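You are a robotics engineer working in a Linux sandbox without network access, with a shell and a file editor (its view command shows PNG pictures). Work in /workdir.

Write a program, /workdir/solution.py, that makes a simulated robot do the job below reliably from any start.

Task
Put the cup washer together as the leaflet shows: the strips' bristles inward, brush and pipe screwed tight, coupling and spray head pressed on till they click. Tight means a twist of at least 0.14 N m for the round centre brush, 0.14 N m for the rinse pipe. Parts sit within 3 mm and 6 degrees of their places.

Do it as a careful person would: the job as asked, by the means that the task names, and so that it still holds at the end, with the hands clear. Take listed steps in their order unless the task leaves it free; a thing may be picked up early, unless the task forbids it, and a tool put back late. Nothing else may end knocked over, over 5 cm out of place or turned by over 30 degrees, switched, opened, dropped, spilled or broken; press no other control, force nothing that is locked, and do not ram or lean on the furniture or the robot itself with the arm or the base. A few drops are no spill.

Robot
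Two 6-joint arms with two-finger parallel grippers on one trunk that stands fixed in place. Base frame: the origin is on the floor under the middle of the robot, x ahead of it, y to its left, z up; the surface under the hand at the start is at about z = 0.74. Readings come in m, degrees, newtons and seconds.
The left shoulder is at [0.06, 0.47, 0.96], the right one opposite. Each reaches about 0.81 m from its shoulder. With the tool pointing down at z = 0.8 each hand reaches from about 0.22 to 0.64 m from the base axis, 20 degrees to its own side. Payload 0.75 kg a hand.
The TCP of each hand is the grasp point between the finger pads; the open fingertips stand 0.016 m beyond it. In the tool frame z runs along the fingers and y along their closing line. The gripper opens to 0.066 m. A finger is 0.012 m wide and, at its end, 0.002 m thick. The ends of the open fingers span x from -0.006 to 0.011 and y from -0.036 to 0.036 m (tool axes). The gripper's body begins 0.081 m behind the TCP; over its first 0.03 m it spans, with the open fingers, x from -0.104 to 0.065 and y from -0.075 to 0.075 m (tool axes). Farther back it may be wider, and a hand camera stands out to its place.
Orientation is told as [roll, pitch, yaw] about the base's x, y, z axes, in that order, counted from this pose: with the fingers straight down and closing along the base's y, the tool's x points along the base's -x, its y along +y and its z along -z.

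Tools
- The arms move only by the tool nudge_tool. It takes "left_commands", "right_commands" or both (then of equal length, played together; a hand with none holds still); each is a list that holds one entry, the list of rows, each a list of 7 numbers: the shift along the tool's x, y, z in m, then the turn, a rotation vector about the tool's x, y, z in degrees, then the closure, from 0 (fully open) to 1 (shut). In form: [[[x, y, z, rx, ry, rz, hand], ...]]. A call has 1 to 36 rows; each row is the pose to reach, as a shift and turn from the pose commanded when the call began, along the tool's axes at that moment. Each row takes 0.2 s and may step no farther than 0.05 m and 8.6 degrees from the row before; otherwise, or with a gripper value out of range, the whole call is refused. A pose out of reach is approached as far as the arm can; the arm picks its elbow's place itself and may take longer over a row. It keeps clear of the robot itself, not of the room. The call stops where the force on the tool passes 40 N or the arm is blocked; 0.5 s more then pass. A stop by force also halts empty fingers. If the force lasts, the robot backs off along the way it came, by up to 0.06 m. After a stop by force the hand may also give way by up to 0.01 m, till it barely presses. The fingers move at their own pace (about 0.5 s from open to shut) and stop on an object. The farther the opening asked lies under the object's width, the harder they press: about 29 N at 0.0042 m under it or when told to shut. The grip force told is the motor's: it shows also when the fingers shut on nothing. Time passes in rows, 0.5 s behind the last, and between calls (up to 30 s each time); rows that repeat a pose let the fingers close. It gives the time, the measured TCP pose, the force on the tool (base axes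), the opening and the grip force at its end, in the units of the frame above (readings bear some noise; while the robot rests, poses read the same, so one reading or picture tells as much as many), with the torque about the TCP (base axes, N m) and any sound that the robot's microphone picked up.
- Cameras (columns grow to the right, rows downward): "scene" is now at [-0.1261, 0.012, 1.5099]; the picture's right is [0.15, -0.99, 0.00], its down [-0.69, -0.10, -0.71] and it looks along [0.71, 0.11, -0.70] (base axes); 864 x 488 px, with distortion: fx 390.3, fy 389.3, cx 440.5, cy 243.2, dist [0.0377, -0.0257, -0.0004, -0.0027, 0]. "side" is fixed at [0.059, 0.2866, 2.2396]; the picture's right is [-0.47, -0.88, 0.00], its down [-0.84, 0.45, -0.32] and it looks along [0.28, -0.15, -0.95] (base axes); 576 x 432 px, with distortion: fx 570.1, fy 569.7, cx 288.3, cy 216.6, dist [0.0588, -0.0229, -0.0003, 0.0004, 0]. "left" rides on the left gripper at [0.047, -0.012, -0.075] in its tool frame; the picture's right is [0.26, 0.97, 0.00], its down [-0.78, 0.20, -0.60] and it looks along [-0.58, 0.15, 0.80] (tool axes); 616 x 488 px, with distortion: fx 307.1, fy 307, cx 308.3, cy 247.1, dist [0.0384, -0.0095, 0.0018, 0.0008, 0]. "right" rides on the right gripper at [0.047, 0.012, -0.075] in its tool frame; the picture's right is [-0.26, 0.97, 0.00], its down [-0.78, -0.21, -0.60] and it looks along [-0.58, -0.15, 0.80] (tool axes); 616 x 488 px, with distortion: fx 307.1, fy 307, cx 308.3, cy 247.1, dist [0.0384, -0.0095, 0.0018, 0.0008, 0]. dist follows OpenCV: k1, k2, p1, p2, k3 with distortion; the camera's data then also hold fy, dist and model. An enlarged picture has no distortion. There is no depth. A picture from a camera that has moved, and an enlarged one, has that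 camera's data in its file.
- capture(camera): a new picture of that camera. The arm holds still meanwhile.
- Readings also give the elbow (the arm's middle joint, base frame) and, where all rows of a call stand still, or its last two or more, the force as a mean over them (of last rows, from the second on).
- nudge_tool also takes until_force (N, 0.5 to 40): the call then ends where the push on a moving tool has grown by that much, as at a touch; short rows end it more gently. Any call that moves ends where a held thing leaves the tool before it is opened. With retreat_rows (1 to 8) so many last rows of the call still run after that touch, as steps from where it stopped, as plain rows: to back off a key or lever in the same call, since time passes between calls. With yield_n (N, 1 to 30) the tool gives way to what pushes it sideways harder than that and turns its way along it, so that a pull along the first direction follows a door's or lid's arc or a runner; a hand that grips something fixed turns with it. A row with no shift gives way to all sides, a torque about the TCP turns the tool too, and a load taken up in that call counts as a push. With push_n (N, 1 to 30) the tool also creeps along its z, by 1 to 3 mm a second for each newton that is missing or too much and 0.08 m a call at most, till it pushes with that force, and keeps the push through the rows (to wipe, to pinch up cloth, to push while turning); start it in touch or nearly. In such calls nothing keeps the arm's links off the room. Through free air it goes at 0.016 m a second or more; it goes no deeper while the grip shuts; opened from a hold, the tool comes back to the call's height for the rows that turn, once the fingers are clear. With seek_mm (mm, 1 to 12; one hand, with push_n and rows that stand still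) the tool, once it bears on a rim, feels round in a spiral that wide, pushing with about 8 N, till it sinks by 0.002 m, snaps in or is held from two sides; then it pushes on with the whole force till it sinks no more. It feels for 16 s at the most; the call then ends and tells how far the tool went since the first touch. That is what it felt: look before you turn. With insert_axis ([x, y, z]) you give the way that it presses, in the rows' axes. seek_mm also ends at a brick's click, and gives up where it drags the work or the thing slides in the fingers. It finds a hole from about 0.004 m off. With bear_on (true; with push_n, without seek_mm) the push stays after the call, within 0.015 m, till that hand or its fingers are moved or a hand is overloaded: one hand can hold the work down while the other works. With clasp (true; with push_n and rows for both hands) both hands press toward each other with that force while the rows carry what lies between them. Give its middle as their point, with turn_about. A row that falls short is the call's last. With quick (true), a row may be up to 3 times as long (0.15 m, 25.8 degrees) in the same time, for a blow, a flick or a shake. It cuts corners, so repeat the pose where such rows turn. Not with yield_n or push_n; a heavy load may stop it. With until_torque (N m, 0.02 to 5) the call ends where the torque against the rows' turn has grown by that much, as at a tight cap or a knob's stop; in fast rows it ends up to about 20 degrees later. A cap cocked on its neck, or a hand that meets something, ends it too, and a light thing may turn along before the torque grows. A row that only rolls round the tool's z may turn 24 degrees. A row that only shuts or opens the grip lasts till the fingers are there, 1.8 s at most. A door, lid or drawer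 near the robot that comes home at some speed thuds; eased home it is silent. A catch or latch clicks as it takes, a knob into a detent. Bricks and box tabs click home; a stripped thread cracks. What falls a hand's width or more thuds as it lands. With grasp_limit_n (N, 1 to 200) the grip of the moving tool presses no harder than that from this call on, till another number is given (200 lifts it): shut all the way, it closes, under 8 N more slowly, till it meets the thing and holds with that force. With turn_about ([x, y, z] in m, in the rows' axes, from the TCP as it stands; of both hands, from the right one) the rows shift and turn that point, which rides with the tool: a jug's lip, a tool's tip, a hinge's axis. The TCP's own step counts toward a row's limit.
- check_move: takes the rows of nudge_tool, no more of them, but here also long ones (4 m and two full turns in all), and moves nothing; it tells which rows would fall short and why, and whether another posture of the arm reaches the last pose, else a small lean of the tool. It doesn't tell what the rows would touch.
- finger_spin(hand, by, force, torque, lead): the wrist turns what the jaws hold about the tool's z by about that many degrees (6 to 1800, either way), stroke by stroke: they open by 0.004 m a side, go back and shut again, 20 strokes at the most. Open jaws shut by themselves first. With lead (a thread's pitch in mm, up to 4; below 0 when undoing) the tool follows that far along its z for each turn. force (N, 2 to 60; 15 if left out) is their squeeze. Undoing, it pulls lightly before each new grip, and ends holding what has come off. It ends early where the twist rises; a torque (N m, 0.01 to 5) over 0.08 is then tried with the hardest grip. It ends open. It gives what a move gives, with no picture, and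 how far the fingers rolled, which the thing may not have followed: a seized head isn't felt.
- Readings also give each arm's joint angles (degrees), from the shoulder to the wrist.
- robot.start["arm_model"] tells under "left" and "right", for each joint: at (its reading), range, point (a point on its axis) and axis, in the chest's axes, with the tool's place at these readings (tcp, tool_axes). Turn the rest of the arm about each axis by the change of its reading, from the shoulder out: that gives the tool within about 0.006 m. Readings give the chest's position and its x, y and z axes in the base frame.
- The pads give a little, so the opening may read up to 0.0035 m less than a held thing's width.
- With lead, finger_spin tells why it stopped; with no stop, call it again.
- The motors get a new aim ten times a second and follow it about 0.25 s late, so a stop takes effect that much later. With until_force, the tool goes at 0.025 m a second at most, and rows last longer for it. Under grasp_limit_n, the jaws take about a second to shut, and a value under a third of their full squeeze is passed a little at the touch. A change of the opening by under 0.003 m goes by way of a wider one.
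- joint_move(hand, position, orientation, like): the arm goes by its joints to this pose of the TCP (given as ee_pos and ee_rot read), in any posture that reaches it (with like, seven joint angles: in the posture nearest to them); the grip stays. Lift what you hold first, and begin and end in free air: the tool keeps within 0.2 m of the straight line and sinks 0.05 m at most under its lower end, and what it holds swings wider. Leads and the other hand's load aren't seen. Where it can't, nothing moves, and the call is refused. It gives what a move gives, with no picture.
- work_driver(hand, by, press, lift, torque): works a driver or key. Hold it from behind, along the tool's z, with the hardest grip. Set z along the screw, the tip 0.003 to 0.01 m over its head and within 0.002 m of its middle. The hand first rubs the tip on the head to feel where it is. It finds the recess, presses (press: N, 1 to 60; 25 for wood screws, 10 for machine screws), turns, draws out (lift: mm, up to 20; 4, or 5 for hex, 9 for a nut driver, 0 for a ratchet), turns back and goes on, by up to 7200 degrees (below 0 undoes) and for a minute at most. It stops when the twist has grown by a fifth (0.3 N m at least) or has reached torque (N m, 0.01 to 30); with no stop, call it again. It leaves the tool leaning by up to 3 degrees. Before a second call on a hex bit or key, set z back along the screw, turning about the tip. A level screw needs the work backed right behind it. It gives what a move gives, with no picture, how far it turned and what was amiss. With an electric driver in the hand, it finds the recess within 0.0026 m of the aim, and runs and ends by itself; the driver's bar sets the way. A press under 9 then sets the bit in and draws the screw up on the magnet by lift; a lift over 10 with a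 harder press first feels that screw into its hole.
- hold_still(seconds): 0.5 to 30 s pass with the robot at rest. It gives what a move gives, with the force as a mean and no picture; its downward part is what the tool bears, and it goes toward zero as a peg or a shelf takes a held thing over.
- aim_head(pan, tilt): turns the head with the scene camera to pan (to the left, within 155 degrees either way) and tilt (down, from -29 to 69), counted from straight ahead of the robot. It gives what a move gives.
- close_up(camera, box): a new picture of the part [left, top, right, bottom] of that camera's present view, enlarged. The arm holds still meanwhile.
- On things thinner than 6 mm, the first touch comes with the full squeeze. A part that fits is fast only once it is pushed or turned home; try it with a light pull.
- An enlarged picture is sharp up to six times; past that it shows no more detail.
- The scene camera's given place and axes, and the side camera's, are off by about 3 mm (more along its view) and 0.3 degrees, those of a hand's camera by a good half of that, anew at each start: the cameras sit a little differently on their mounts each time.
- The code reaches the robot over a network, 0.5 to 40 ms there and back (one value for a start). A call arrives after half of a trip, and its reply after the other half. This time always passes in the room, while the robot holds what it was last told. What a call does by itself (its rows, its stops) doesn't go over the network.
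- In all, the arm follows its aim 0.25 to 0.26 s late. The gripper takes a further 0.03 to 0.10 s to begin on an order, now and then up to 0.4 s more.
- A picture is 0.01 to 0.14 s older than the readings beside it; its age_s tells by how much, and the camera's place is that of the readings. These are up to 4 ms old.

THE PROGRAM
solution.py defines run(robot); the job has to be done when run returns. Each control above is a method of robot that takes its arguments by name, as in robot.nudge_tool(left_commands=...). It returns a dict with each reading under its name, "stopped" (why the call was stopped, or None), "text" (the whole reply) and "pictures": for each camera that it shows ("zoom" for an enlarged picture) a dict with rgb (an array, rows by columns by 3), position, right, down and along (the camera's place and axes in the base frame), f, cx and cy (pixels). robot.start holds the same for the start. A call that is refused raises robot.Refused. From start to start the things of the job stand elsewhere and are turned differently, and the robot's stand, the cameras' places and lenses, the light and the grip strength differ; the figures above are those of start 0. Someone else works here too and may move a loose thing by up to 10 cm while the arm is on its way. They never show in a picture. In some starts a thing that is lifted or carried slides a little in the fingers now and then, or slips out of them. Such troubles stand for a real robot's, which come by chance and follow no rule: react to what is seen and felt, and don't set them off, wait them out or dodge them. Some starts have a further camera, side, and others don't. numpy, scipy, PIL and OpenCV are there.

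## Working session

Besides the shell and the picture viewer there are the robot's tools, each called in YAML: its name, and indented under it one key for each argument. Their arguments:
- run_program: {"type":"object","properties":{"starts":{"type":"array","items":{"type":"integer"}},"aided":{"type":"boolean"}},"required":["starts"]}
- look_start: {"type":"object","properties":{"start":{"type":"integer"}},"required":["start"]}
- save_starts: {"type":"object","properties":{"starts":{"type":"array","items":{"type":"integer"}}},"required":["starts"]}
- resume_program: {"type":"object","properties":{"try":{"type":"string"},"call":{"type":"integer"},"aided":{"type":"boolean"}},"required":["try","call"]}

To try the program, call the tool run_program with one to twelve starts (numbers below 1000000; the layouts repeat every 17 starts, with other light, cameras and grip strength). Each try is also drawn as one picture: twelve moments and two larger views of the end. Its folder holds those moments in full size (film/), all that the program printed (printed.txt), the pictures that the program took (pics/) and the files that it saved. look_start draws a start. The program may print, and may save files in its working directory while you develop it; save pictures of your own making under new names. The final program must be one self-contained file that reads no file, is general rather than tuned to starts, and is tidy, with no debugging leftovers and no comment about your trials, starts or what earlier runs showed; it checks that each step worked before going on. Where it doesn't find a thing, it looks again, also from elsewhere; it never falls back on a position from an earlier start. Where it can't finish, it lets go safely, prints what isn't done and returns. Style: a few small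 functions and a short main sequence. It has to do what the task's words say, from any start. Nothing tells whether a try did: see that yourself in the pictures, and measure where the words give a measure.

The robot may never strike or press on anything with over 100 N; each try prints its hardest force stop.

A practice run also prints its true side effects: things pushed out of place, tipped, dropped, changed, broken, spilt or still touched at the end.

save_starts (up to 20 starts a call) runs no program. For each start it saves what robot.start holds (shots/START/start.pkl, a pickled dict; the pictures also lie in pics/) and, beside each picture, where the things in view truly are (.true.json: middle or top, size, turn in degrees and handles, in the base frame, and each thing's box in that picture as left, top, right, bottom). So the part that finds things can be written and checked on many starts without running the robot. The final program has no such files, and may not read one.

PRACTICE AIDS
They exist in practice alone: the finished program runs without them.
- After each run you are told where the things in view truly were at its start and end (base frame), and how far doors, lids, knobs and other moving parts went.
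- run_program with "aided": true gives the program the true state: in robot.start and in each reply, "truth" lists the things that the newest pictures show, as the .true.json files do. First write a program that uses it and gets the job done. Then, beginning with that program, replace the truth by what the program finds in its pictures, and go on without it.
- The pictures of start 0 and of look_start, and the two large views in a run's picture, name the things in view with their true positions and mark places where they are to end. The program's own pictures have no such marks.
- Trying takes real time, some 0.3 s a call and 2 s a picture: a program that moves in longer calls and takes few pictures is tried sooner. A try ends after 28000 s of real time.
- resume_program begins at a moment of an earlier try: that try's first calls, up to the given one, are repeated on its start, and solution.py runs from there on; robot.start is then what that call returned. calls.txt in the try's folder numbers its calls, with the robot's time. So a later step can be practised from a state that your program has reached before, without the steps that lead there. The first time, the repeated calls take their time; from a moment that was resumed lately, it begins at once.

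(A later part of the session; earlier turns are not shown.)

```bash
cd /workdir && cat dev/25_shapes.py dev/30_kin.py dev/40_arm.py dev/45_rig.py
```

```text
# ---------------------------------------------------------------- the washer, its parts and the hand

POT, CAGE, SIEVE, STUD, NIPPLE = (-66, 0), (26, -54), (118, -52), (74, 0), (120.2, 54.2)
DECK = 34


def washer_shape():
    shape = Shape().box((-146.8, -78.8, 7), (146.8, 78.8, DECK - 1.2))
    corners = np.array([(-143.3, -75.3, 0), (143.3, -75.3, 0), (143.3, 75.3, 0), (-143.3, 75.3, 0)])
    for (z, sign), k in itertools.product(((10.5, -1), (29, 1)), range(4)):
        shape.line(corners[k - 1] + z * UP, corners[k] + z * UP, 4.7, unit(corners[k - 1] + corners[k]) + sign * UP)
    shape.drum(64, DECK, 154, POT, 60).circle(11, 40, POT)
    shape.drum(15.5, DECK, 46.3, CAGE, 12.5, 0.8, rounded=True).drum(18.5, DECK, 42.2, SIEVE, 15.6, 0.8, rounded=True)
    shape.drum(12.8, DECK, 46, STUD).drum(4.5, 46, 59.3, STUD, top=1.2)
    shape.drum(12.8, DECK, 39.8, NIPPLE).drum(7.1, 40, 58, NIPPLE, top=1.3)
    for k, side in itertools.product(range(4), (1, -1)):
        rib = [(56, 12.9), (50, 12.9), (50, 9.5), (47, 9.5), (47, 16), (56, 16)]
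        rib = apply(shift(*POT, 152) @ turn(z=45 + 90 * k), [(x, side * y, 0) for x, y in rib])
        for a in (0, 3, 4):
            shape.line(rib[a], rib[a + 1])
    return shape


def pipe_on(shape, at=(0, 0), z=0):
    return shape.drum(13, z, z + 22, at).drum(7, z + 22, z + 125, at, top=1.4)


def rest_shape():
    shape = Shape().drum(12.8, 0, 18, bore=8.4, top=0.5)
    for k in range(4):
        shape.box((12, -3.5, 0), (45.6, 3.5, 6.5), turn(z=90 * k), edges=True)
    return shape


def hand_shape(opening, boxes=()):
    """The fingers, and some boxes of the hand's body, in the tool's frame."""
    shape, sections = Shape(), ((17, (0, 8), (0, 2)), (-52, (-28, 29), (3, 28)), (-81, (-20, 20), (3, 28)))
    for side in (1, -1):
        shape.hull([(x, side * (y + opening / 2 / MM), z) for z, xs, ys in sections for x in xs for y in ys])
    for corners in boxes:
        shape.box(*corners)
    return shape


WASHER, WASHER_WITH_PIPE = washer_shape(), pipe_on(washer_shape(), STUD, 46)
TABLE_TOP = Shape().box((-2000, -2000, -50), (2000, 2000, 0)), shift(z=TABLE)
BODY_BOXES = (((-30, -75, -108), (30, 75, -81)), ((30, -22, -100), (66, 22, -72)),
              ((-104, -24, -150), (-55, 24, -100)), ((-30, -32, -235), (30, 32, -120)))
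BRISTLES = [(x, y * side, z) for x, y in ((3, 6.5), (20, 9)) for side in (1, -1) for z in (14, 114)]
SHAPES = {
    "cage": Shape().drum(12, 0, 38).circle(10.3, 38),
    "sieve": Shape().drum(15, 0, 5).drum(6, 5, 28, top=1.4),
    "coupling": Shape().drum(14, 0, 22, foot=0.5).drum(11, 22, 32).drum(5.8, 33.8, 56, bore=3.9),
    "brush": Shape().tube(26, 16, 110).drum(9, 0, 14).line((0, 0, 113), (0, 0, 121), 9).drum(13, 122, 151, top=1.3),
    "strip": Shape().box((-3.1, -11.9, 0), (3.1, 11.9, 140), edges=True).hull(BRISTLES),
    "ring": Shape().drum(68, 0, 34, bore=47, top=6.5, rounded=True),
    "pipe": pipe_on(Shape()),
    "sleeve": Shape().drum(12, 0, 26, bore=7.7),
    "rest": rest_shape(),
    "head": Shape().drum(12, 0, 22, top=7, foot=0.5, rounded=True),
    "nut": pipe_on(Shape()),
    "socket": Shape().tube(15.5, 0, 38),
    "boss": Shape().tube(12.8, 0, 25),
    "nipple": Shape().tube(7.1, 0, 24),
}


# ---------------------------------------------------------------- the arms' kinematics

SHOULDER = {"left": np.array([0.06, 0.47, 0.96]), "right": np.array([0.06, -0.47, 0.96])}
UPPER, FORE, HAND, CRANK = 0.3059, 0.3, 0.1997, 11.31
DOWN = turn(y=180)
LOWEST, HIGHEST = np.array([-170, -95, 30, -120, 15, -168]), np.array([170, 68.5, 165, 120, 121, 168])
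STIFFNESS = np.array([75, 265, 227, 56, 100, 60])  # N m per radian
DRAG = np.array([0.23, 0.6, 0.42, 0.1, 0.15, 0.22])  # degrees that a joint trails for its friction
WEIGHTS = np.array([[0, 0, 0], [3.5, 2.3, 0], [0, 2.3, 1.35], [0, 0, 0.42], [0, 0, 0.47], [0, 0, 0]])  # N m of level links


def chain(side, q):
    """The frames after each of the six joints, and that of the TCP."""
    links = (shift(*SHOULDER[side]) @ turn(z=q[0]), turn(y=q[1] + CRANK), shift(z=UPPER) @ turn(y=q[2] - CRANK),
             turn(z=q[3]), shift(z=FORE) @ turn(y=q[4]), turn(z=q[5]), shift(z=HAND))
    return list(itertools.accumulate(links, np.matmul))


def forward(side, q):
    return chain(side, q)[-1]


def inverse(side, pose):
    """Joint angles (degrees, elbow up) for a TCP pose or an array of them; too far gives a straight elbow."""
    x, y, z = np.moveaxis(pose[..., :3, 3] - HAND * pose[..., :3, 2] - SHOULDER[side], -1, 0)
    far = np.minimum(np.sqrt(x * x + y * y + z * z), UPPER + FORE - 1e-6)
    inner = np.arccos(np.clip((UPPER ** 2 + far ** 2 - FORE ** 2) / (2 * UPPER * far), -1, 1))
    bend = np.arccos(np.clip((far ** 2 - UPPER ** 2 - FORE ** 2) / (2 * UPPER * FORE), -1, 1))
    heading, lean = np.arctan2(y, x), np.arctan2(np.hypot(x, y), z) - inner
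    forearm = Rotation.from_euler("ZY", np.stack([heading, lean + bend], -1)).as_matrix()
    rest = np.swapaxes(forearm, -1, -2) @ pose[..., :3, :3]
    angles = (heading, lean, bend, np.arctan2(rest[..., 1, 2], rest[..., 0, 2]),
              np.arccos(np.clip(rest[..., 2, 2], -1, 1)), np.arctan2(rest[..., 2, 1], -rest[..., 2, 0]))
    return np.degrees(np.stack(angles, -1)) + (0, -CRANK, CRANK, 0, 0, 0)


def leeway(side, pose):
    """How many degrees the joints keep from their limits; below zero the pose is out of reach."""
    q = inverse(side, pose)
    return np.minimum(q - LOWEST, HIGHEST - q).min(-1)


def give(side, q, push):
    """By how many degrees the joints yield to the arm's weight while the TCP pushes with this force."""
    *frames, tcp = chain(side, q)
    axes = np.array([frame[:3, k] for frame, k in zip(frames, (2, 1, 1, 2, 1, 2))])
    levers = axes @ np.cross(UP, [frames[1][:3, 2], frames[2][:3, 2], tcp[:3, 2]]).T
    torques = np.cross(axes, tcp[:3, 3] - np.array(frames)[:, :3, 3]) @ push - (levers * WEIGHTS).sum(1)
    return np.degrees(torques / STIFFNESS)


def pose_read(reply, side):
    pose = shift(*reply[side + "_ee_pos"])
    pose[:3, :3] = Rotation.from_euler("xyz", reply[side + "_ee_rot"], degrees=True).as_matrix()
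    return pose @ DOWN


def nearest_side(point):
    return "left" if point[1] > 0 else "right"


def tool_at(point, heading, tilt):
    """The TCP pose whose fingers close level and lean by tilt toward heading."""
    return shift(*point) @ turn(z=heading) @ turn(y=180 - tilt)


# ---------------------------------------------------------------- moving an arm

OPENING = 0.066
NO_PUSH = np.zeros(3)


class Trouble(Exception):
    """A step did not work."""


class Arm:
    """One soft arm. Its poses are true ones: the readings plus the joints' estimated offsets."""

    def __init__(self, robot, side):
        self.robot, self.side = robot, side
        self.offset, self.bias, self.closure, self.clicked, self.hold = np.zeros(6), np.zeros(6), 0.0, False, None
        self.home = tool_at((0.28, np.copysign(0.55, SHOULDER[side][1]), 1.08), np.copysign(20, SHOULDER[side][1]), 0)
        self.update(robot.start)
        self.aim = self.read + give(side, self.read, NO_PUSH)

    def update(self, reply):
        self.reply, self.read = reply, inverse(self.side, pose_read(reply, self.side))
        self.width = reply[self.side + "_gripper_width"]
        self.clicked = self.clicked or "snap" in reply["text"]

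    @property
    def pose(self):
        return forward(self.side, self.read + self.offset)

    def reset(self, pose):
        """Go to a pose by the joints, after which the commanded pose is known exactly."""
        angles = Rotation.from_matrix((pose @ DOWN)[:3, :3]).as_euler("xyz", degrees=True)
        self.update(self.robot.joint_move(hand=self.side, position=pose[:3, 3].tolist(), orientation=angles.tolist()))
        self.aim = inverse(self.side, pose)

    def send(self, aims, **options):
        """Play commanded joint angles as rows, with rows between where the steps are too long."""
        rows = []
        for before, aim in zip([self.aim, *aims], aims):
            poses = [forward(self.side, q) for q in np.linspace(before, aim, 13 if norm(aim - before) > 9 else 2)]
            steps = np.array([gap(a, b) for a, b in zip(poses, poses[1:])])
            count = max(norm(steps[:, :3]).max() / 0.046, norm(steps[:, 3:]).max() / 8.2) * len(steps)
            rows += list(np.linspace(before, aim, int(count) + 2)[1:])
        for first in range(0, len(rows), 36):
            steps = [inv(forward(self.side, self.aim)) @ forward(self.side, q) for q in rows[first:first + 36]]
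            commands = [[[*step[:3, 3].tolist(), *rotvec(step).tolist(), self.closure] for step in steps]]
            self.update(self.robot.nudge_tool(**{self.side + "_commands": commands}, **options))
            self.aim = rows[first:first + 36][-1]
            if self.reply["stopped"]:
                self.aim = self.read + give(self.side, self.read, NO_PUSH)
                if "until_torque" in options:
                    return
                raise Trouble(self.reply["stopped"])

    def follow(self, path, push=None):
        """Lead the joints along a path of true angles, aiming ahead by what weight, friction and a push take.

        Without a push the hand is in free air, and what the joints fall short teaches the bias.
        """
        path, aims = np.array(path) - self.offset, []
        for before, q in zip([self.read, *path], path):
            way = np.clip((q - before) / 0.1, -1, 1)
            rest = q + give(self.side, q, NO_PUSH if push is None else push) + self.bias
            aims.append(rest + DRAG * way)
        self.send(aims + [aims[-1]] * 2 + [rest])
        if push is None:
            self.bias += 0.4 * np.clip(path[-1] - self.read, -1, 1) * np.abs(way)

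    def track(self, goal, step=0.012):
        """The joint angles along the straight way to a pose."""
        start, way = self.pose, gap(self.pose, goal)
        count = int(max(norm(way[:3]) / step, norm(way[3:]) / 6)) + 1
        return [inverse(self.side, twist(way * (k + 1) / count, start[:3, 3]) @ start) for k in range(count)]

    def line(self, goal, step=0.012, push=None):
        self.follow(self.track(goal, step), push)

    def settle(self, goal, within=0.0012, tries=3):
        """Go to a pose, and again while the hand ends too far from it."""
        for _ in range(tries):
            self.line(goal)
            if norm(gap(self.pose, goal)[:3]) < within:
                return

    def press(self, force, depth=0.001):
        """Push down with this force, from where the hand stands."""
        self.line(shift(z=-depth) @ self.pose, push=-force * UP)

    def relax(self):
        self.follow([self.read + self.offset], NO_PUSH)

    def grip(self, opening, limit=200):
        self.closure = float(np.clip(1 - opening / OPENING, 0, 1))
        self.send([self.aim] * 3, grasp_limit_n=limit)


# ---------------------------------------------------------------- cameras and calibration

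SEEN = 0.38  # the least share of its edges by which a thing counts as seen
BLOCKS = {"left": [1, 1, 1.5, 3, 3, 3], "right": [1, 1, 1.5, 3, 3, 3],
          "left camera": [0.001] * 3 + [0.2] * 3, "right camera": [0.001] * 3 + [0.2] * 3,
          "scene camera": [0.003, 0.003, 0.005, 0.3, 0.3, 0.3], "washer": [0, 0, 0.0003, 0, 0, 0]}


class Rig:
    """The cameras, with a Kalman filter for the joints' offsets, the cameras' mounts and the washer's place."""

    def __init__(self, robot, arms):
        self.robot, self.arms = robot, arms
        self.state, self.covariance = np.zeros((len(BLOCKS), 6)), np.diag(np.ravel(list(BLOCKS.values())) ** 2)
        self.lenses = {name: View(robot.start["pictures"][name]) for name in ("left", "right", "scene")}
        self.shape = WASHER
        self.mounts = {side: inv(pose_read(robot.start, side)) @ self.lenses[side].pose for side in arms}

    @property
    def washer(self):
        return shift(z=TABLE) @ shift(*self.state[-1, :3]) @ turn(*self.state[-1, 3:])

    def doubt(self, distance):
        """Allow for the washer to have slid by about this much."""
        self.covariance[-6:, -6:] += np.diag([distance, distance, 0, 0, 0, 300 * distance]) ** 2

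    def place_washer(self, pose):
        self.state[-1, [0, 1, 5]] = *pose[:2, 3], bearing(pose[:3, 0])
        self.doubt(0.01)

    def true_camera(self, name, given, state):
        block = dict(zip(BLOCKS, state))
        if name in self.arms:
            read = self.arms[name].read
            given = forward(name, read + block[name]) @ inv(forward(name, read)) @ given
        return given @ twist(block[name + " camera"], np.zeros(3))

    def camera_in_hand(self, side):
        return self.mounts[side] @ twist(dict(zip(BLOCKS, self.state))[side + " camera"], np.zeros(3))

    def look(self, name, points=None, least=0.25):
        """An enlarged picture of some points, or of all that the camera sees."""
        lens = self.lenses[name]
        if name in self.arms:
            lens.pose = self.arms[name].pose @ self.mounts[name]
        middle, half = lens.size / 2, lens.size / 2
        if points is not None:
            pixels = lens.project(points).clip(0, lens.size)
            half = half * np.clip((np.ptp(pixels, axis=0) / lens.size).max(), least, 1)
            middle = np.clip((pixels.min(0) + pixels.max(0)) / 2, half, lens.size - half)
        box = np.r_[middle - half, middle + half].round().astype(int).tolist()
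        view = View(self.robot.close_up(camera=name, box=box)["pictures"]["zoom"])
        view.name = name
        view.pose = lens.pose = self.true_camera(name, view.given, self.state)
        if name in self.arms:
            view.hand = hand_shape(self.arms[name].width), inv(self.mounts[name])
        return view

    def expect(self, view):
        """How the washer's pose in the view, as a step about the camera, depends on the filter's state."""
        def seen(state):
            washer = shift(z=TABLE) @ shift(*state[-1, :3]) @ turn(*state[-1, 3:])
            return view.pose @ inv(self.true_camera(view.name, view.given, state)) @ washer
        steps = 1e-4 * np.eye(self.state.size).reshape(-1, *self.state.shape)
        return np.array([gap(self.washer, seen(self.state + step), view.pose[:3, 3]) for step in steps]).T / 1e-4

    def learn(self, slopes, surprise, noise):
        """Update the filter; a great surprise means that the washer has slid."""
        if surprise @ np.linalg.solve(slopes @ self.covariance @ slopes.T + noise, surprise) > 25:
            note("surprise", surprise)
            self.doubt(0.01)
        gain = self.covariance @ slopes.T @ np.linalg.inv(slopes @ self.covariance @ slopes.T + noise)
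        self.state += (gain @ surprise).reshape(self.state.shape)
        self.covariance -= gain @ slopes @ self.covariance
        self.covariance[:12, :12] += 0.02 ** 2 * np.eye(12)
        self.arms["left"].offset, self.arms["right"].offset = self.state[:2]

    def lock(self, view, others=()):
        """Fit the washer in a view, learn from it and set the view's pose by it; view.doubt is about the camera."""
        eye, slopes = view.pose[:3, 3], self.expect(view)
        wobble = doubt_of([0.8] * 3 + [0.25] * 3) * (1 if view.name in self.arms else 0.02)
        view.doubt = slopes @ self.covariance @ slopes.T + wobble
        found = search(self.shape, self.washer, view, 2.25 * np.diag(np.diag(view.doubt)), eye, others)
        note("lock", view, self.shape, found.pose, found.share)
        if found.share > SEEN:
            self.learn(slopes, gap(self.washer, found.pose, eye), found.doubt + wobble)
            view.pose, view.doubt = self.washer @ inv(found.pose) @ view.pose, found.doubt
        return found.share > SEEN
```

```bash
cd /workdir && cat dev/50_plan.py
```

```text
# ---------------------------------------------------------------- the parts, and how to hold them

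ALOFT = TABLE + 0.22
REACH = 0.596
GAPE = 0.016


@dataclass
class Kind:
    """How a kind of part is held and where it goes, in millimetres."""
    width: float  # between the fingers
    tips: float  # height of the fingertips on the part
    seat: tuple  # its foot in the washer's frame, when it is set down
    mouth: float = 0  # how far above that it begins to slide in
    shaft: float = 0  # how far it must come straight down before its mouth
    home: float = 0  # how much deeper it is pressed or screwed
    folds: int = 24  # how often it looks the same in one turn
    stand: float = 0  # how high above the table it is kept at first


KINDS = {
    "cage": Kind(24, 19, (*CAGE, DECK), 12),
    "sieve": Kind(12, 11.5, (*SIEVE, DECK), 8),
    "coupling": Kind(28, 4, (*NIPPLE, 41), 17, home=1),
    "brush": Kind(26, 128, (*POT, 46), 10.5, 100, home=6, stand=16),
    "strip": Kind(24, 123, (*POT, DECK), 118, folds=1, stand=16),
    "ring": Kind(21, 12, (*POT, 146), 8, 20),
    "pipe": Kind(14, 85, (*STUD, 52), 7, home=6, stand=16),
    "sleeve": Kind(24, 6, (*STUD, 68), 103),
    "rest": Kind(26, 3.5, (*STUD, 94), 77, folds=4),
    "head": Kind(24, 3.5, (*STUD, 160), 11, home=3),
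    "nut": Kind(26, 4, (*STUD, 46)),
    "socket": Kind(31, 3.5, (*CAGE, DECK)),
    "boss": Kind(25.6, 3.5, (*STUD, DECK)),
    "nipple": Kind(14.2, 8.5, (*NIPPLE, DECK)),
}
LEAFLET = ["cage", "sieve", "coupling", "brush", *["strip"] * 4, "ring", "pipe", "sleeve", "rest", "head"]


class Part:
    """A part is first loose, then seated, and done once it needs no more pressing or screwing."""

    def __init__(self, name, channel=0):
        self.name, self.kind, self.shape = name, KINDS[name], SHAPES[name]
        self.seat = shift(*MM * np.array(self.kind.seat))
        if name == "strip":
            self.seat = self.seat @ turn(z=45 + 90 * channel) @ shift(x=0.0542) @ turn(z=180)
        self.pose, self.stand, self.seated, self.done = None, None, False, False
        self.spins = np.array([turn(z=360 * k / self.kind.folds) for k in range(self.kind.folds)])
        self.radius = norm(self.shape.corners()[:, :2]).max()

    @property
    def lying(self):
        return self.pose[2, 2] < 0.7

    def grasps(self):
        """The TCP poses on the part, each with its tilt and the width that it spans."""
        headings = {"strip": (0, 90, 180, 270), "rest": (45,), "ring": (90, 270)}.get(self.name, (0,))
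        at = (0.058 if self.name == "ring" else 0, 0, self.kind.tips * MM)
        tilts = [*range(-130, -30, 10), *range(40, 140, 10)] if self.lying else [*range(-50, 61, 10), 45]
        tilts = range(-35, 36, 5) if self.name == "strip" and not self.lying else tilts
        for heading, tilt, back in itertools.product(headings, tilts, (0, 3, 6) if self.lying else (0,)):
            width = 6 if self.name == "strip" and heading % 180 else self.kind.width
            yield pinch(at, heading, tilt) @ shift(z=-back * MM), abs(tilt - 5) + 5 * back, width * MM


@dataclass
class Hold:
    """A part in a hand: grasp is the TCP's pose on the part, spin the part's turn where it is put."""
    arm: Arm
    part: Part
    grasp: np.ndarray
    width: float
    spin: np.ndarray
    origin: np.ndarray = None  # where it was picked up

    @property
    def pose(self):
        return self.arm.pose @ inv(self.grasp)

    @property
    def load(self):
        """How far the part may hang below the TCP."""
        return self.grasp[2, 3]

    @property
    def firm(self):
        return abs(self.arm.width + 0.0015 - self.width) < 0.004


class Cell:
    """The robot and all that is known of the things on the table."""

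    def __init__(self, robot):
        self.robot = robot
        self.arms = {side: Arm(robot, side) for side in SHOULDER}
        self.rig = Rig(robot, self.arms)
        self.parts = [Part(name, k) for k, name in enumerate(LEAFLET)]
        self.room, self.table = None, np.zeros(GRID.shape[:2], bool)
        self.caution = 0.0  # how much nearer than usual the washer is wanted for the present step

    def other(self, arm):
        return next(other for other in self.arms.values() if other is not arm)

    def held(self):
        return next((arm.hold for arm in self.arms.values() if arm.hold), None)

    def loose(self):
        return [part for part in self.parts if not part.seated]

    def seat(self, part):
        return self.rig.washer @ part.seat

    def fixture(self, name):
        """Something that is fast on the washer, as a part to take hold of."""
        part = Part(name)
        part.pose, part.done = self.seat(part), True
        return part

    def bodies(self, but=None):
        """The parts and their stands as (shape, pose) pairs."""
        poses = [(part, self.seat(part) if part.seated else part.pose) for part in self.parts if part is not but]
        stands = [part.stand for part in self.parts if part.stand]
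        return [(part.shape, pose) for part, pose in poses if pose is not None] + stands

    def solids(self, but=None):
        return [(WASHER, self.rig.washer), *self.bodies(but)]

    def hands(self, but):
        return [(hand_shape(arm.width, BODY_BOXES), arm.pose) for side, arm in self.arms.items() if side != but]


def pinch(point, heading, tilt):
    """The TCP pose whose pads lie on the vertical through a point, with their lowest corner as high as the point."""
    pose = tool_at(point, heading, tilt) @ shift(-0.003, 0, -0.007)
    return shift(z=point[2] - apply(pose, [(0, 0, 0.016), (0.008, 0, 0.016)])[:, 2].min()) @ pose


def block_points(low, high):
    """Points about a centimetre apart on the faces of a box (millimetres)."""
    points = np.array(list(itertools.product(*(np.linspace(a, b, int(2 + (b - a) / 14)) for a, b in zip(low, high)))))
    return points[((points == low) | (points == high)).any(1)]


BODY = MM * np.vstack([block_points(*corners) for corners in BODY_BOXES])


def hand_points(opening):
    """Points on the hand in the tool's frame, and the margin that each is to keep."""
    tips = [(0, 0, 16), (8, 0, 16), (0, 2, 16), (8, 2, 16)]
    finger = np.linspace(tips, [(-28, 3, -52), (29, 3, -52), (-28, 28, -52), (29, 28, -52)], 10).reshape(-1, 3) * MM
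    points = np.vstack([finger + (0, opening / 2, 0), finger * (1, -1, 1) - (0, opening / 2, 0), BODY])
    return points, np.interp(points[:, 2], (-0.08, 0.016), (0.008, 0.0018))


def clearance(poses, points, margins, bodies):
    """By how many times their margins (up to three) the points keep off the table and the bodies, for each pose."""
    points = points @ np.swapaxes(poses[:, :3, :3], 1, 2) + poses[:, None, :3, 3]
    nearest, lowest, highest = points[..., 2] - TABLE, points.min((0, 1)), points.max((0, 1))
    for shape, pose in bodies:
        corners = shape.corners(pose)
        low, high = corners.min(0) - 0.025, corners.max(0) + 0.025
        if (low < highest).all() and (high > lowest).all():
            close = ((points > low) & (points < high)).all(-1)
            nearest[close] = np.minimum(nearest[close], shape.distance(apply(inv(pose), points[close])))
    return np.minimum(nearest / margins, 3).min(1)


def raised(side, poses, height):
    """The poses so much higher, and drawn toward the shoulder as far as the arm's length and the wrist's bend demand."""
    poses = shift(z=height) @ poses
    wrist = poses[..., :3, 3] - HAND * poses[..., :3, 2] - SHOULDER[side]
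    inward, span = unit(wrist[..., :2]), norm(wrist[..., :2])[..., None]
    poses[..., :2, 3] -= inward * (span - np.sqrt(REACH ** 2 - wrist[..., 2:] ** 2)).clip(0)
    for _ in range(12):
        bent = inverse(side, poses)[..., 4:5] > HIGHEST[4] - 0.1
        if not bent.any():
            break
        poses[..., :2, 3] -= 0.008 * inward * bent
    return poses


def heights(pose, load):
    """The steps of height from a pose to where the hand, with a load that hangs so far below it, clears everything."""
    climb = max(ALOFT + load - pose[2, 3], 0.02)
    return np.linspace(0, climb, int(climb / 0.025) + 2)


def comfort(side, poses, straight, opening, bodies, load):
    """How good it is to come down to each pose, straight for the last stretch; -inf where it can't be done."""
    slack = np.minimum(leeway(side, poses), leeway(side, shift(z=straight) @ poses))
    room, able, hand = np.full(len(poses), 3.0), slack > 0, hand_points(opening)
    for height in heights(poses[0], load):
        if able.any():
            above = raised(side, poses[able], height)
            room[able] = np.minimum(room[able], clearance(above, *hand, bodies)) * (leeway(side, above) > 0)
            able &= room > 1
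    return np.where(able, np.minimum(slack, 15) / 5 + room - np.abs(inverse(side, poses)[:, 3]) / 60, -np.inf)


def pull(cell, part):
    """How far a part must be drawn straight up to come free of its stand or seat."""
    in_seat = norm((part.pose - cell.seat(part))[:2, 3]) < 0.015
    return MM * (part.kind.mouth + part.kind.shaft if in_seat else 1.3 * part.kind.stand) + 0.015


def takes(cell, part, straight):
    """The holds by which a part can be taken, each with a score for every spin of the part."""
    for arm, (grasp, strain, width) in itertools.product(cell.arms.values(), part.grasps()):
        poses = part.pose @ part.spins @ grasp
        scores = comfort(arm.side, poses, straight, width + GAPE, cell.solids(part), grasp[2, 3]) - strain / 12
        if scores.max() > -np.inf:
            yield Hold(arm, part, grasp, width, np.eye(4)), scores


def best_hold(options):
    """The hold of the best (score, hold, spin) option, with its part turned by that spin; or None."""
    score, hold, spin = max(options, key=lambda option: option[0], default=(-np.inf, None, None))
    if score > -np.inf:
        hold.part.pose = hold.part.pose @ spin
        return hold
    return None


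def hold_to_carry(cell, part, goal, straight=0.015):
    """The best way for one hand to take a part and bring it down on goal; or None."""
    options = []
    for hold, scores in takes(cell, part, pull(cell, part)):
        poses = goal @ part.spins @ hold.grasp
        ends = comfort(hold.arm.side, poses, straight, hold.width + GAPE / 2, cell.solids(part), hold.load)
        hold.spin = part.spins[ends.argmax()]
        options.append((scores.max() + ends.max(), hold, part.spins[scores.argmax()]))
    return best_hold(options)


def hold_to_move(cell, part, motion=np.eye(4)):
    """The best way for one hand to take a part and lead it through a motion without lifting it; or None."""
    options = []
    for hold, scores in takes(cell, part, 0.02):
        starts = part.pose @ part.spins @ hold.grasp
        slack = np.minimum(leeway(hold.arm.side, motion @ starts), leeway(hold.arm.side, shift(z=0.02) @ motion @ starts))
        roll = np.abs(inverse(hold.arm.side, motion @ starts) - inverse(hold.arm.side, starts)).max(1)
        scores = np.where((slack > 1) & (roll < 120), scores + np.minimum(slack, 10) / 5, -np.inf)
        options.append((scores.max(), hold, part.spins[scores.argmax()]))
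    return best_hold(options)


# ---------------------------------------------------------------- moving about

def rise(arm, load=0.0):
    arm.follow([inverse(arm.side, raised(arm.side, arm.pose, height)) for height in heights(arm.pose, load)[1:]])


def swing(arm, goal):
    """The joint angles that lead to a pose, on a way that sinks no lower than its ends."""
    floor, end = min(arm.pose[2, 3], goal[2, 3]), inverse(arm.side, goal)
    start = arm.read + arm.offset
    poses = [forward(arm.side, q) for q in np.linspace(start, end, int(np.abs(end - start).max() / 15) + 2)[1:]]
    return [inverse(arm.side, raised(arm.side, pose, max(floor - pose[2, 3], 0))) for pose in poses]


def come_over(arm, goal, load=0.0):
    """Swing over a pose and come down to it."""
    top, *descent = [raised(arm.side, goal, height) for height in heights(goal, load)[::-1]]
    arm.follow(swing(arm, top) + [inverse(arm.side, pose) for pose in descent])


def park(arm):
    """Take the hand, with whatever it holds, out of the head camera's way."""
    load = arm.hold.load if arm.hold else 0.0
    if arm.pose[2, 3] < ALOFT + load - 0.005:
        rise(arm, load)
    if norm((arm.pose - arm.home)[:2, 3]) > 0.02:
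        arm.follow(swing(arm, shift(z=max(ALOFT + load - arm.home[2, 3], 0)) @ arm.home))


def park_both(cell):
    for arm in sorted(cell.arms.values(), key=lambda arm: -arm.pose[2, 3]):
        park(arm)
```

```bash
cd /workdir && cat dev/55_find.py
```

```text
# ---------------------------------------------------------------- finding things on the table

PITCH = 0.004
SURE = 0.72
GRID = np.stack(np.meshgrid(np.arange(0.16, 0.86, PITCH), np.arange(-0.52, 0.68, PITCH), TABLE, indexing="ij"), -1)[:, :, 0]
TONES = {  # redness, blueness and brightness against the table's wood
    "wood": (0, 0.02, -0.2), "grey": (-0.22, 0.28, 0), "dark": (-0.25, 0.3, -1.35), "orange": (0.42, -0.2, -0.75),
    "brass": (-0.04, -0.35, -0.1), "red": (0.8, 0.18, -0.88), "green": (-0.85, -0.17, -0.15), "yellow": (-0.15, -0.65, 0.3),
}
MARKS = {  # points of each part by their tone, the large parts first
    "ring": {"grey": 57 * ring_of(8) + 32 * UP},
    "brush": {"red": np.outer((132, 145), UP), "dark": np.outer((25, 50, 75), UP)},
    "strip": {"grey": np.outer((126, 135), UP), "dark": [(12, 0, 35), (12, 0, 65), (12, 0, 95)]},
    "rest": {"green": np.vstack([22 * ring_of(4), 38 * ring_of(4)]) + 4 * UP},
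    "pipe": {"brass": np.outer((0, 8), UP), "grey": np.outer((50, 80, 110), UP)},
    "coupling": {"brass": np.outer((0, 10, 20, 30, 45), UP)},
    "cage": {"orange": np.outer((0, 6, 12, 18), UP), "grey": np.outer((38,), UP)},
    "head": {"yellow": np.outer((2, 10, 18), UP)},
    "sieve": {"grey": np.vstack([np.outer((12, 24), UP), 10 * ring_of(4) + 4 * UP])},
    "sleeve": {"grey": np.vstack([np.outer((0, 6), UP), 10 * ring_of(4) + 24 * UP])},
}
FALLEN = {"cage": (90, 180), "sieve": (111,), "coupling": (103,), "brush": (90,), "strip": (-90, 90), "pipe": (93,),
          "sleeve": (90,), "head": (90,)}  # the pitches at which a part can lie


def washer_outline(view, mounted):
    """Likely poses of the washer, from the largest blue patch in a view of the whole table."""
    red, green, blue = np.moveaxis(cv2.resize(view.rgb, view.size // 3, interpolation=cv2.INTER_AREA).astype(int), -1, 0)
    mask = cv2.morphologyEx(((blue > 1.45 * red + 4) & (blue > green)).astype(np.uint8), cv2.MORPH_CLOSE, np.ones((3, 3)))
    count, labels, stats, middles = cv2.connectedComponentsWithStats(cv2.morphologyEx(mask, cv2.MORPH_OPEN, np.ones((3, 3))))
    if count < 2:
        return []
    largest = 1 + stats[1:, cv2.CC_STAT_AREA].argmax()
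    mask, middle, guesses = labels == largest, view.on_plane(3 * middles[largest], TABLE + 0.05), []

    def blue_of(pose):
        covers = [view.silhouette(part.shape, pose @ part.seat, 3) for part in mounted if part.name == "ring"]
        return view.silhouette(WASHER, pose, 3) > sum(covers)

    for yaw in range(0, 360, 10):
        pose = shift(*middle[:2], TABLE) @ turn(z=yaw)
        if blue_of(pose).any():
            pose = shift(*(middle - view.on_plane(3 * np.argwhere(blue_of(pose)).mean(0)[::-1], TABLE + 0.05))) @ pose
            guesses.append(((blue_of(pose) & mask).sum() / (blue_of(pose) | mask).sum(), pose))
    return [pose for _, pose in sorted(guesses, key=lambda guess: -guess[0])[:6]]


def find_washer(cell):
    """Measure the washer's place with the head camera, looking for it anew if it is not where it was."""
    rig, mounted = cell.rig, [part for part in cell.parts if part.seated]
    rig.doubt(0.002)
    for tilt in (50, 44, 56, 50):
        if rig.state[-1].any() and rig.lock(rig.look("scene", around(WASHER, rig.washer, 0.06)), cell.bodies()):
            return
        cell.robot.aim_head(pan=0, tilt=tilt)
        view, fits = rig.look("scene"), []
        for pose in washer_outline(view, mounted):
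            others = [(part.shape, pose @ part.seat) for part in mounted]
            fits.append(fit(rig.shape, pose, view, doubt_of([20, 20, 0, 0, 0, 8]), pose[:3, 3], others,
                            spreads=(9, 9, 6, 6, 4, 3, 2, 1.5)))
        if fits:
            rig.place_washer(max(fits, key=lambda result: result.share).pose)
    raise Trouble("the washer is not seen")


def around(shape, pose, margin):
    return np.vstack([shape.corners(pose) + margin * step for step in ring_of(4)])


def likeness(view):
    """For each tone, a picture of how well the view's pixels match it."""
    pixels = view.project(GRID[35:135:2, 40:245:2])
    colours = sample(view.blurred(0.7), pixels)[view.frames(pixels)] + 12
    warmth = colours[:, 0] / colours[:, 2]
    wood = np.median(colours[warmth >= np.percentile(warmth, 30)], 0)
    red, green, blue = np.moveaxis(np.log((view.blurred(0.7) + 12) / wood), -1, 0)
    tones = np.dstack([red - green, blue - green, green])
    match = {name: np.exp(-0.5 * (norm((tones - tone) / (0.16, 0.16, 0.6)) ** 2)) for name, tone in TONES.items()}
    total = sum(match.values()) + 0.02
    return {name: (value / total).astype(np.float32) for name, value in match.items()}


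def covered(view, bodies):
    """The pixels that show these bodies."""
    mask = sum((view.silhouette(shape, pose) for shape, pose in bodies), np.zeros(view.size[::-1], np.uint8))
    return cv2.dilate(mask, np.ones((7, 7))) > 0


def restings(part, fallen):
    """The ways in which a part can rest on the table, each turned about the vertical as often as makes a difference."""
    upright = [turn(z=yaw) @ shift(z=part.kind.stand * MM) for yaw in range(0, 360 // part.kind.folds, 15)]
    lying = [shift(z=-part.shape.corners(turn(y=pitch))[:, 2].min()) @ turn(y=pitch) for pitch in FALLEN.get(part.name, ())]
    return [upright] + [[turn(z=yaw) @ pose for yaw in range(0, 360, 20)] for pose in lying if fallen]


def tone_score(part, view, match, pose, places):
    """How well the tones at a part's marks, and not those beside it, match for a pose shifted to each place."""
    def matched(tone, points):
        pixels = view.project(places + points[:, None, None])
        return np.array([sample(match[tone], table) for table in pixels]) * view.frames(pixels)

    marks = {tone: apply(pose, MM * np.array(points)) for tone, points in MARKS[part.name].items()}
    main, aside = next(iter(marks)), (part.radius + 0.008) * view.pose[:3, 0]
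    beside = matched(main, marks[main].mean(0) + np.array([aside, -aside]))
    return np.vstack([matched(tone, points) for tone, points in marks.items()]).mean(0) - 0.25 * beside.mean(0)


def edge_score(part, view, pose, places):
    """How well the part's edges match for a pose shifted to each place."""
    middle = view.on_plane(view.size / 2, TABLE)
    points, _, normals = visible_edges(part.shape, shift(*middle) @ pose, view)
    pick = np.linspace(0, len(points), 50, endpoint=False).astype(int)
    return view.agreement(view.project(places[:, None] + points[pick] - middle), normals[pick], 2.0).mean(1) if len(points) else 0


def guesses(cell, part, view, match, poses):
    """A few places on the table or the washer's deck, with a turn among the poses, where the part may be."""
    on_deck = WASHER.distance(apply(inv(cell.rig.washer), GRID + 0.02 * UP)) < 0
    ground = GRID + DECK * MM * UP * on_deck[..., None]
    scores = np.zeros((len(poses), *GRID.shape[:2]))
    for score, pose in zip(scores, poses):
        tones = tone_score(part, view, match, pose, ground) * (cell.table | (pose[2, 2] > 0.7))
        likely = tones >= max(np.percentile(tones, 96), min(tones.max(), 0.2))
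        score[likely] = tones[likely] + 2 * edge_score(part, view, pose, ground[likely])
    best, turns = scores.max(0), scores.argmax(0)
    peaks = map(tuple, np.argwhere((best == cv2.dilate(best, np.ones((7, 7)))) & (best > 0.3)))
    return [shift(*ground[peak]) @ poses[turns[peak]] for peak in sorted(peaks, key=lambda peak: -best[peak])[:4]]


def loose_doubt(part, pose, reach):
    """The doubt and the pivot for fitting a loose part that is within about reach millimetres of a pose."""
    lean = 2 if pose[2, 3] > TABLE + 0.008 else 0.2
    yaw = 6 if part.kind.folds < 24 or pose[2, 2] < 0.7 else 0
    return doubt_of([reach, reach, 1.5 + part.kind.stand / 8, lean, lean, yaw]), apply(pose, part.kind.tips * MM * UP)


def recognise(cell, part, pose, view, match):
    """Fit a loose part near a pose. Returns how sure that is, by its edges and tones, and the fitted pose."""
    found = fit(part.shape, pose, view, *loose_doubt(part, pose, 4), cell.solids(part), spreads=(5, 4, 3, 2, 1.5, 1.5))
    tones = tone_score(part, view, match, found.pose, np.zeros((1, 1, 3))).item()
    shown = view.shows(part.shape.corners(found.pose), cell.solids(part)).mean()
    score = found.share * min(1.5 * shown, 1) + min(tones, 0.6) / 2
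    note("guess", view, part.shape, found.pose, found.share, part.name, tones, shown, score)
    return score, found.pose


def detect(cell, part, views, fallen):
    """The pose of a part in one of the (view, likeness) pairs; or None."""
    found, known = [], [(other.shape, other.pose) for other in cell.loose() if other.pose is not None]
    for view, match in views:
        taken = covered(view, known)
        match = {tone: np.where(taken, np.minimum(match[tone], 0.25), match[tone]) for tone in MARKS[part.name]}
        for poses in restings(part, fallen):
            found += [recognise(cell, part, pose, view, match) for pose in guesses(cell, part, view, match, poses)]
    score, pose = max(found, key=lambda option: option[0] + 0.1 * option[1][2, 2], default=(0, None))
    return pose if score > SURE else None


def lookout(cell, arm, point):
    """A hand camera's view of the table around a point, which also calibrates that arm."""
    way = unit((point - SHOULDER[arm.side]) * (1, 1, 0))
    arm.follow(swing(arm, raised(arm.side, tool_at(point - 0.14 * way, bearing(way), 12), ALOFT - point[2])))
    view = cell.rig.look(arm.side)
    cell.rig.lock(view, cell.bodies())
    park(arm)
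    return view


def lookouts(cell):
    """Views from the empty hands: of the washer, of what it hides from the head, and of the table's front."""
    washer = cell.rig.washer[:3, 3]
    for point in (washer, washer + (0.2, 0, 0), np.array([0.3, 0, TABLE])):
        for arm in cell.arms.values():
            if not arm.hold:
                yield lookout(cell, arm, point)


def measure_room(cell, views):
    """For each point of the grid, how far it is from anything but bare table, the washer and the loose parts."""
    bare = np.zeros(GRID.shape[:2], np.uint8)
    for view, match in views:
        known = covered(view, [(WASHER, cell.rig.washer), *cell.bodies()])
        pixels = view.project(GRID)
        bare |= (sample(np.maximum(match["wood"], known), pixels) > 0.35) & view.frames(pixels)
    bare = cv2.morphologyEx(bare, cv2.MORPH_CLOSE, np.ones((5, 5)))
    for shape, pose in (part.stand for part in cell.parts if part.stand):
        bare[shape.distance(apply(inv(pose), GRID + MM * UP)) < 0] = 0
    return PITCH * cv2.distanceTransform(bare, cv2.DIST_L2, 5)


def place_found(part, pose):
    part.pose = pose
    if pose is not None and part.kind.stand and not part.lying:
        part.stand = Shape().tube(36, 0, 34 if part.name == "strip" else 16), shift(*pose[:2, 3], TABLE)


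def is_gone(cell, part, views):
    """Whether the views look on the part's place and do not show it there."""
    middle = part.shape.corners(part.pose).mean(0, keepdims=True)
    scores = [recognise(cell, part, part.pose, *pair)[0] for pair in views if pair[0].shows(middle, cell.solids(part))[0]]
    return max(scores, default=1) < SURE - 0.1


def survey(cell, fallen=False):
    """Find the washer, the loose parts and the free room: from the head and, for what is missing, from the hands."""
    find_washer(cell)
    held = [arm.hold.part for arm in cell.arms.values() if arm.hold]
    parts = [part for name in MARKS for part in cell.loose() if part.name == name and part not in held]
    tiles = [[(x, y, z) for x, z in ((0.2, TABLE), (0.72, TABLE + 0.1)) for y in ys] for ys in ((0, 0.6), (-0.46, 0.14))]
    views = [(view, likeness(view)) for view in (cell.rig.look("scene", tile) for tile in tiles)]
    for part in parts:
        if part.pose is not None and is_gone(cell, part, views):
            part.pose = None
    for part in parts:
        if part.pose is None:
            place_found(part, detect(cell, part, views, fallen))
    cell.room = measure_room(cell, views)
    cell.table |= cell.room > 0
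    others = lookouts(cell)
    while any(part.pose is None for part in parts) and (view := next(others, None)):
        for part in parts:
            if part.pose is None:
                place_found(part, detect(cell, part, [(view, likeness(view))], fallen))
```

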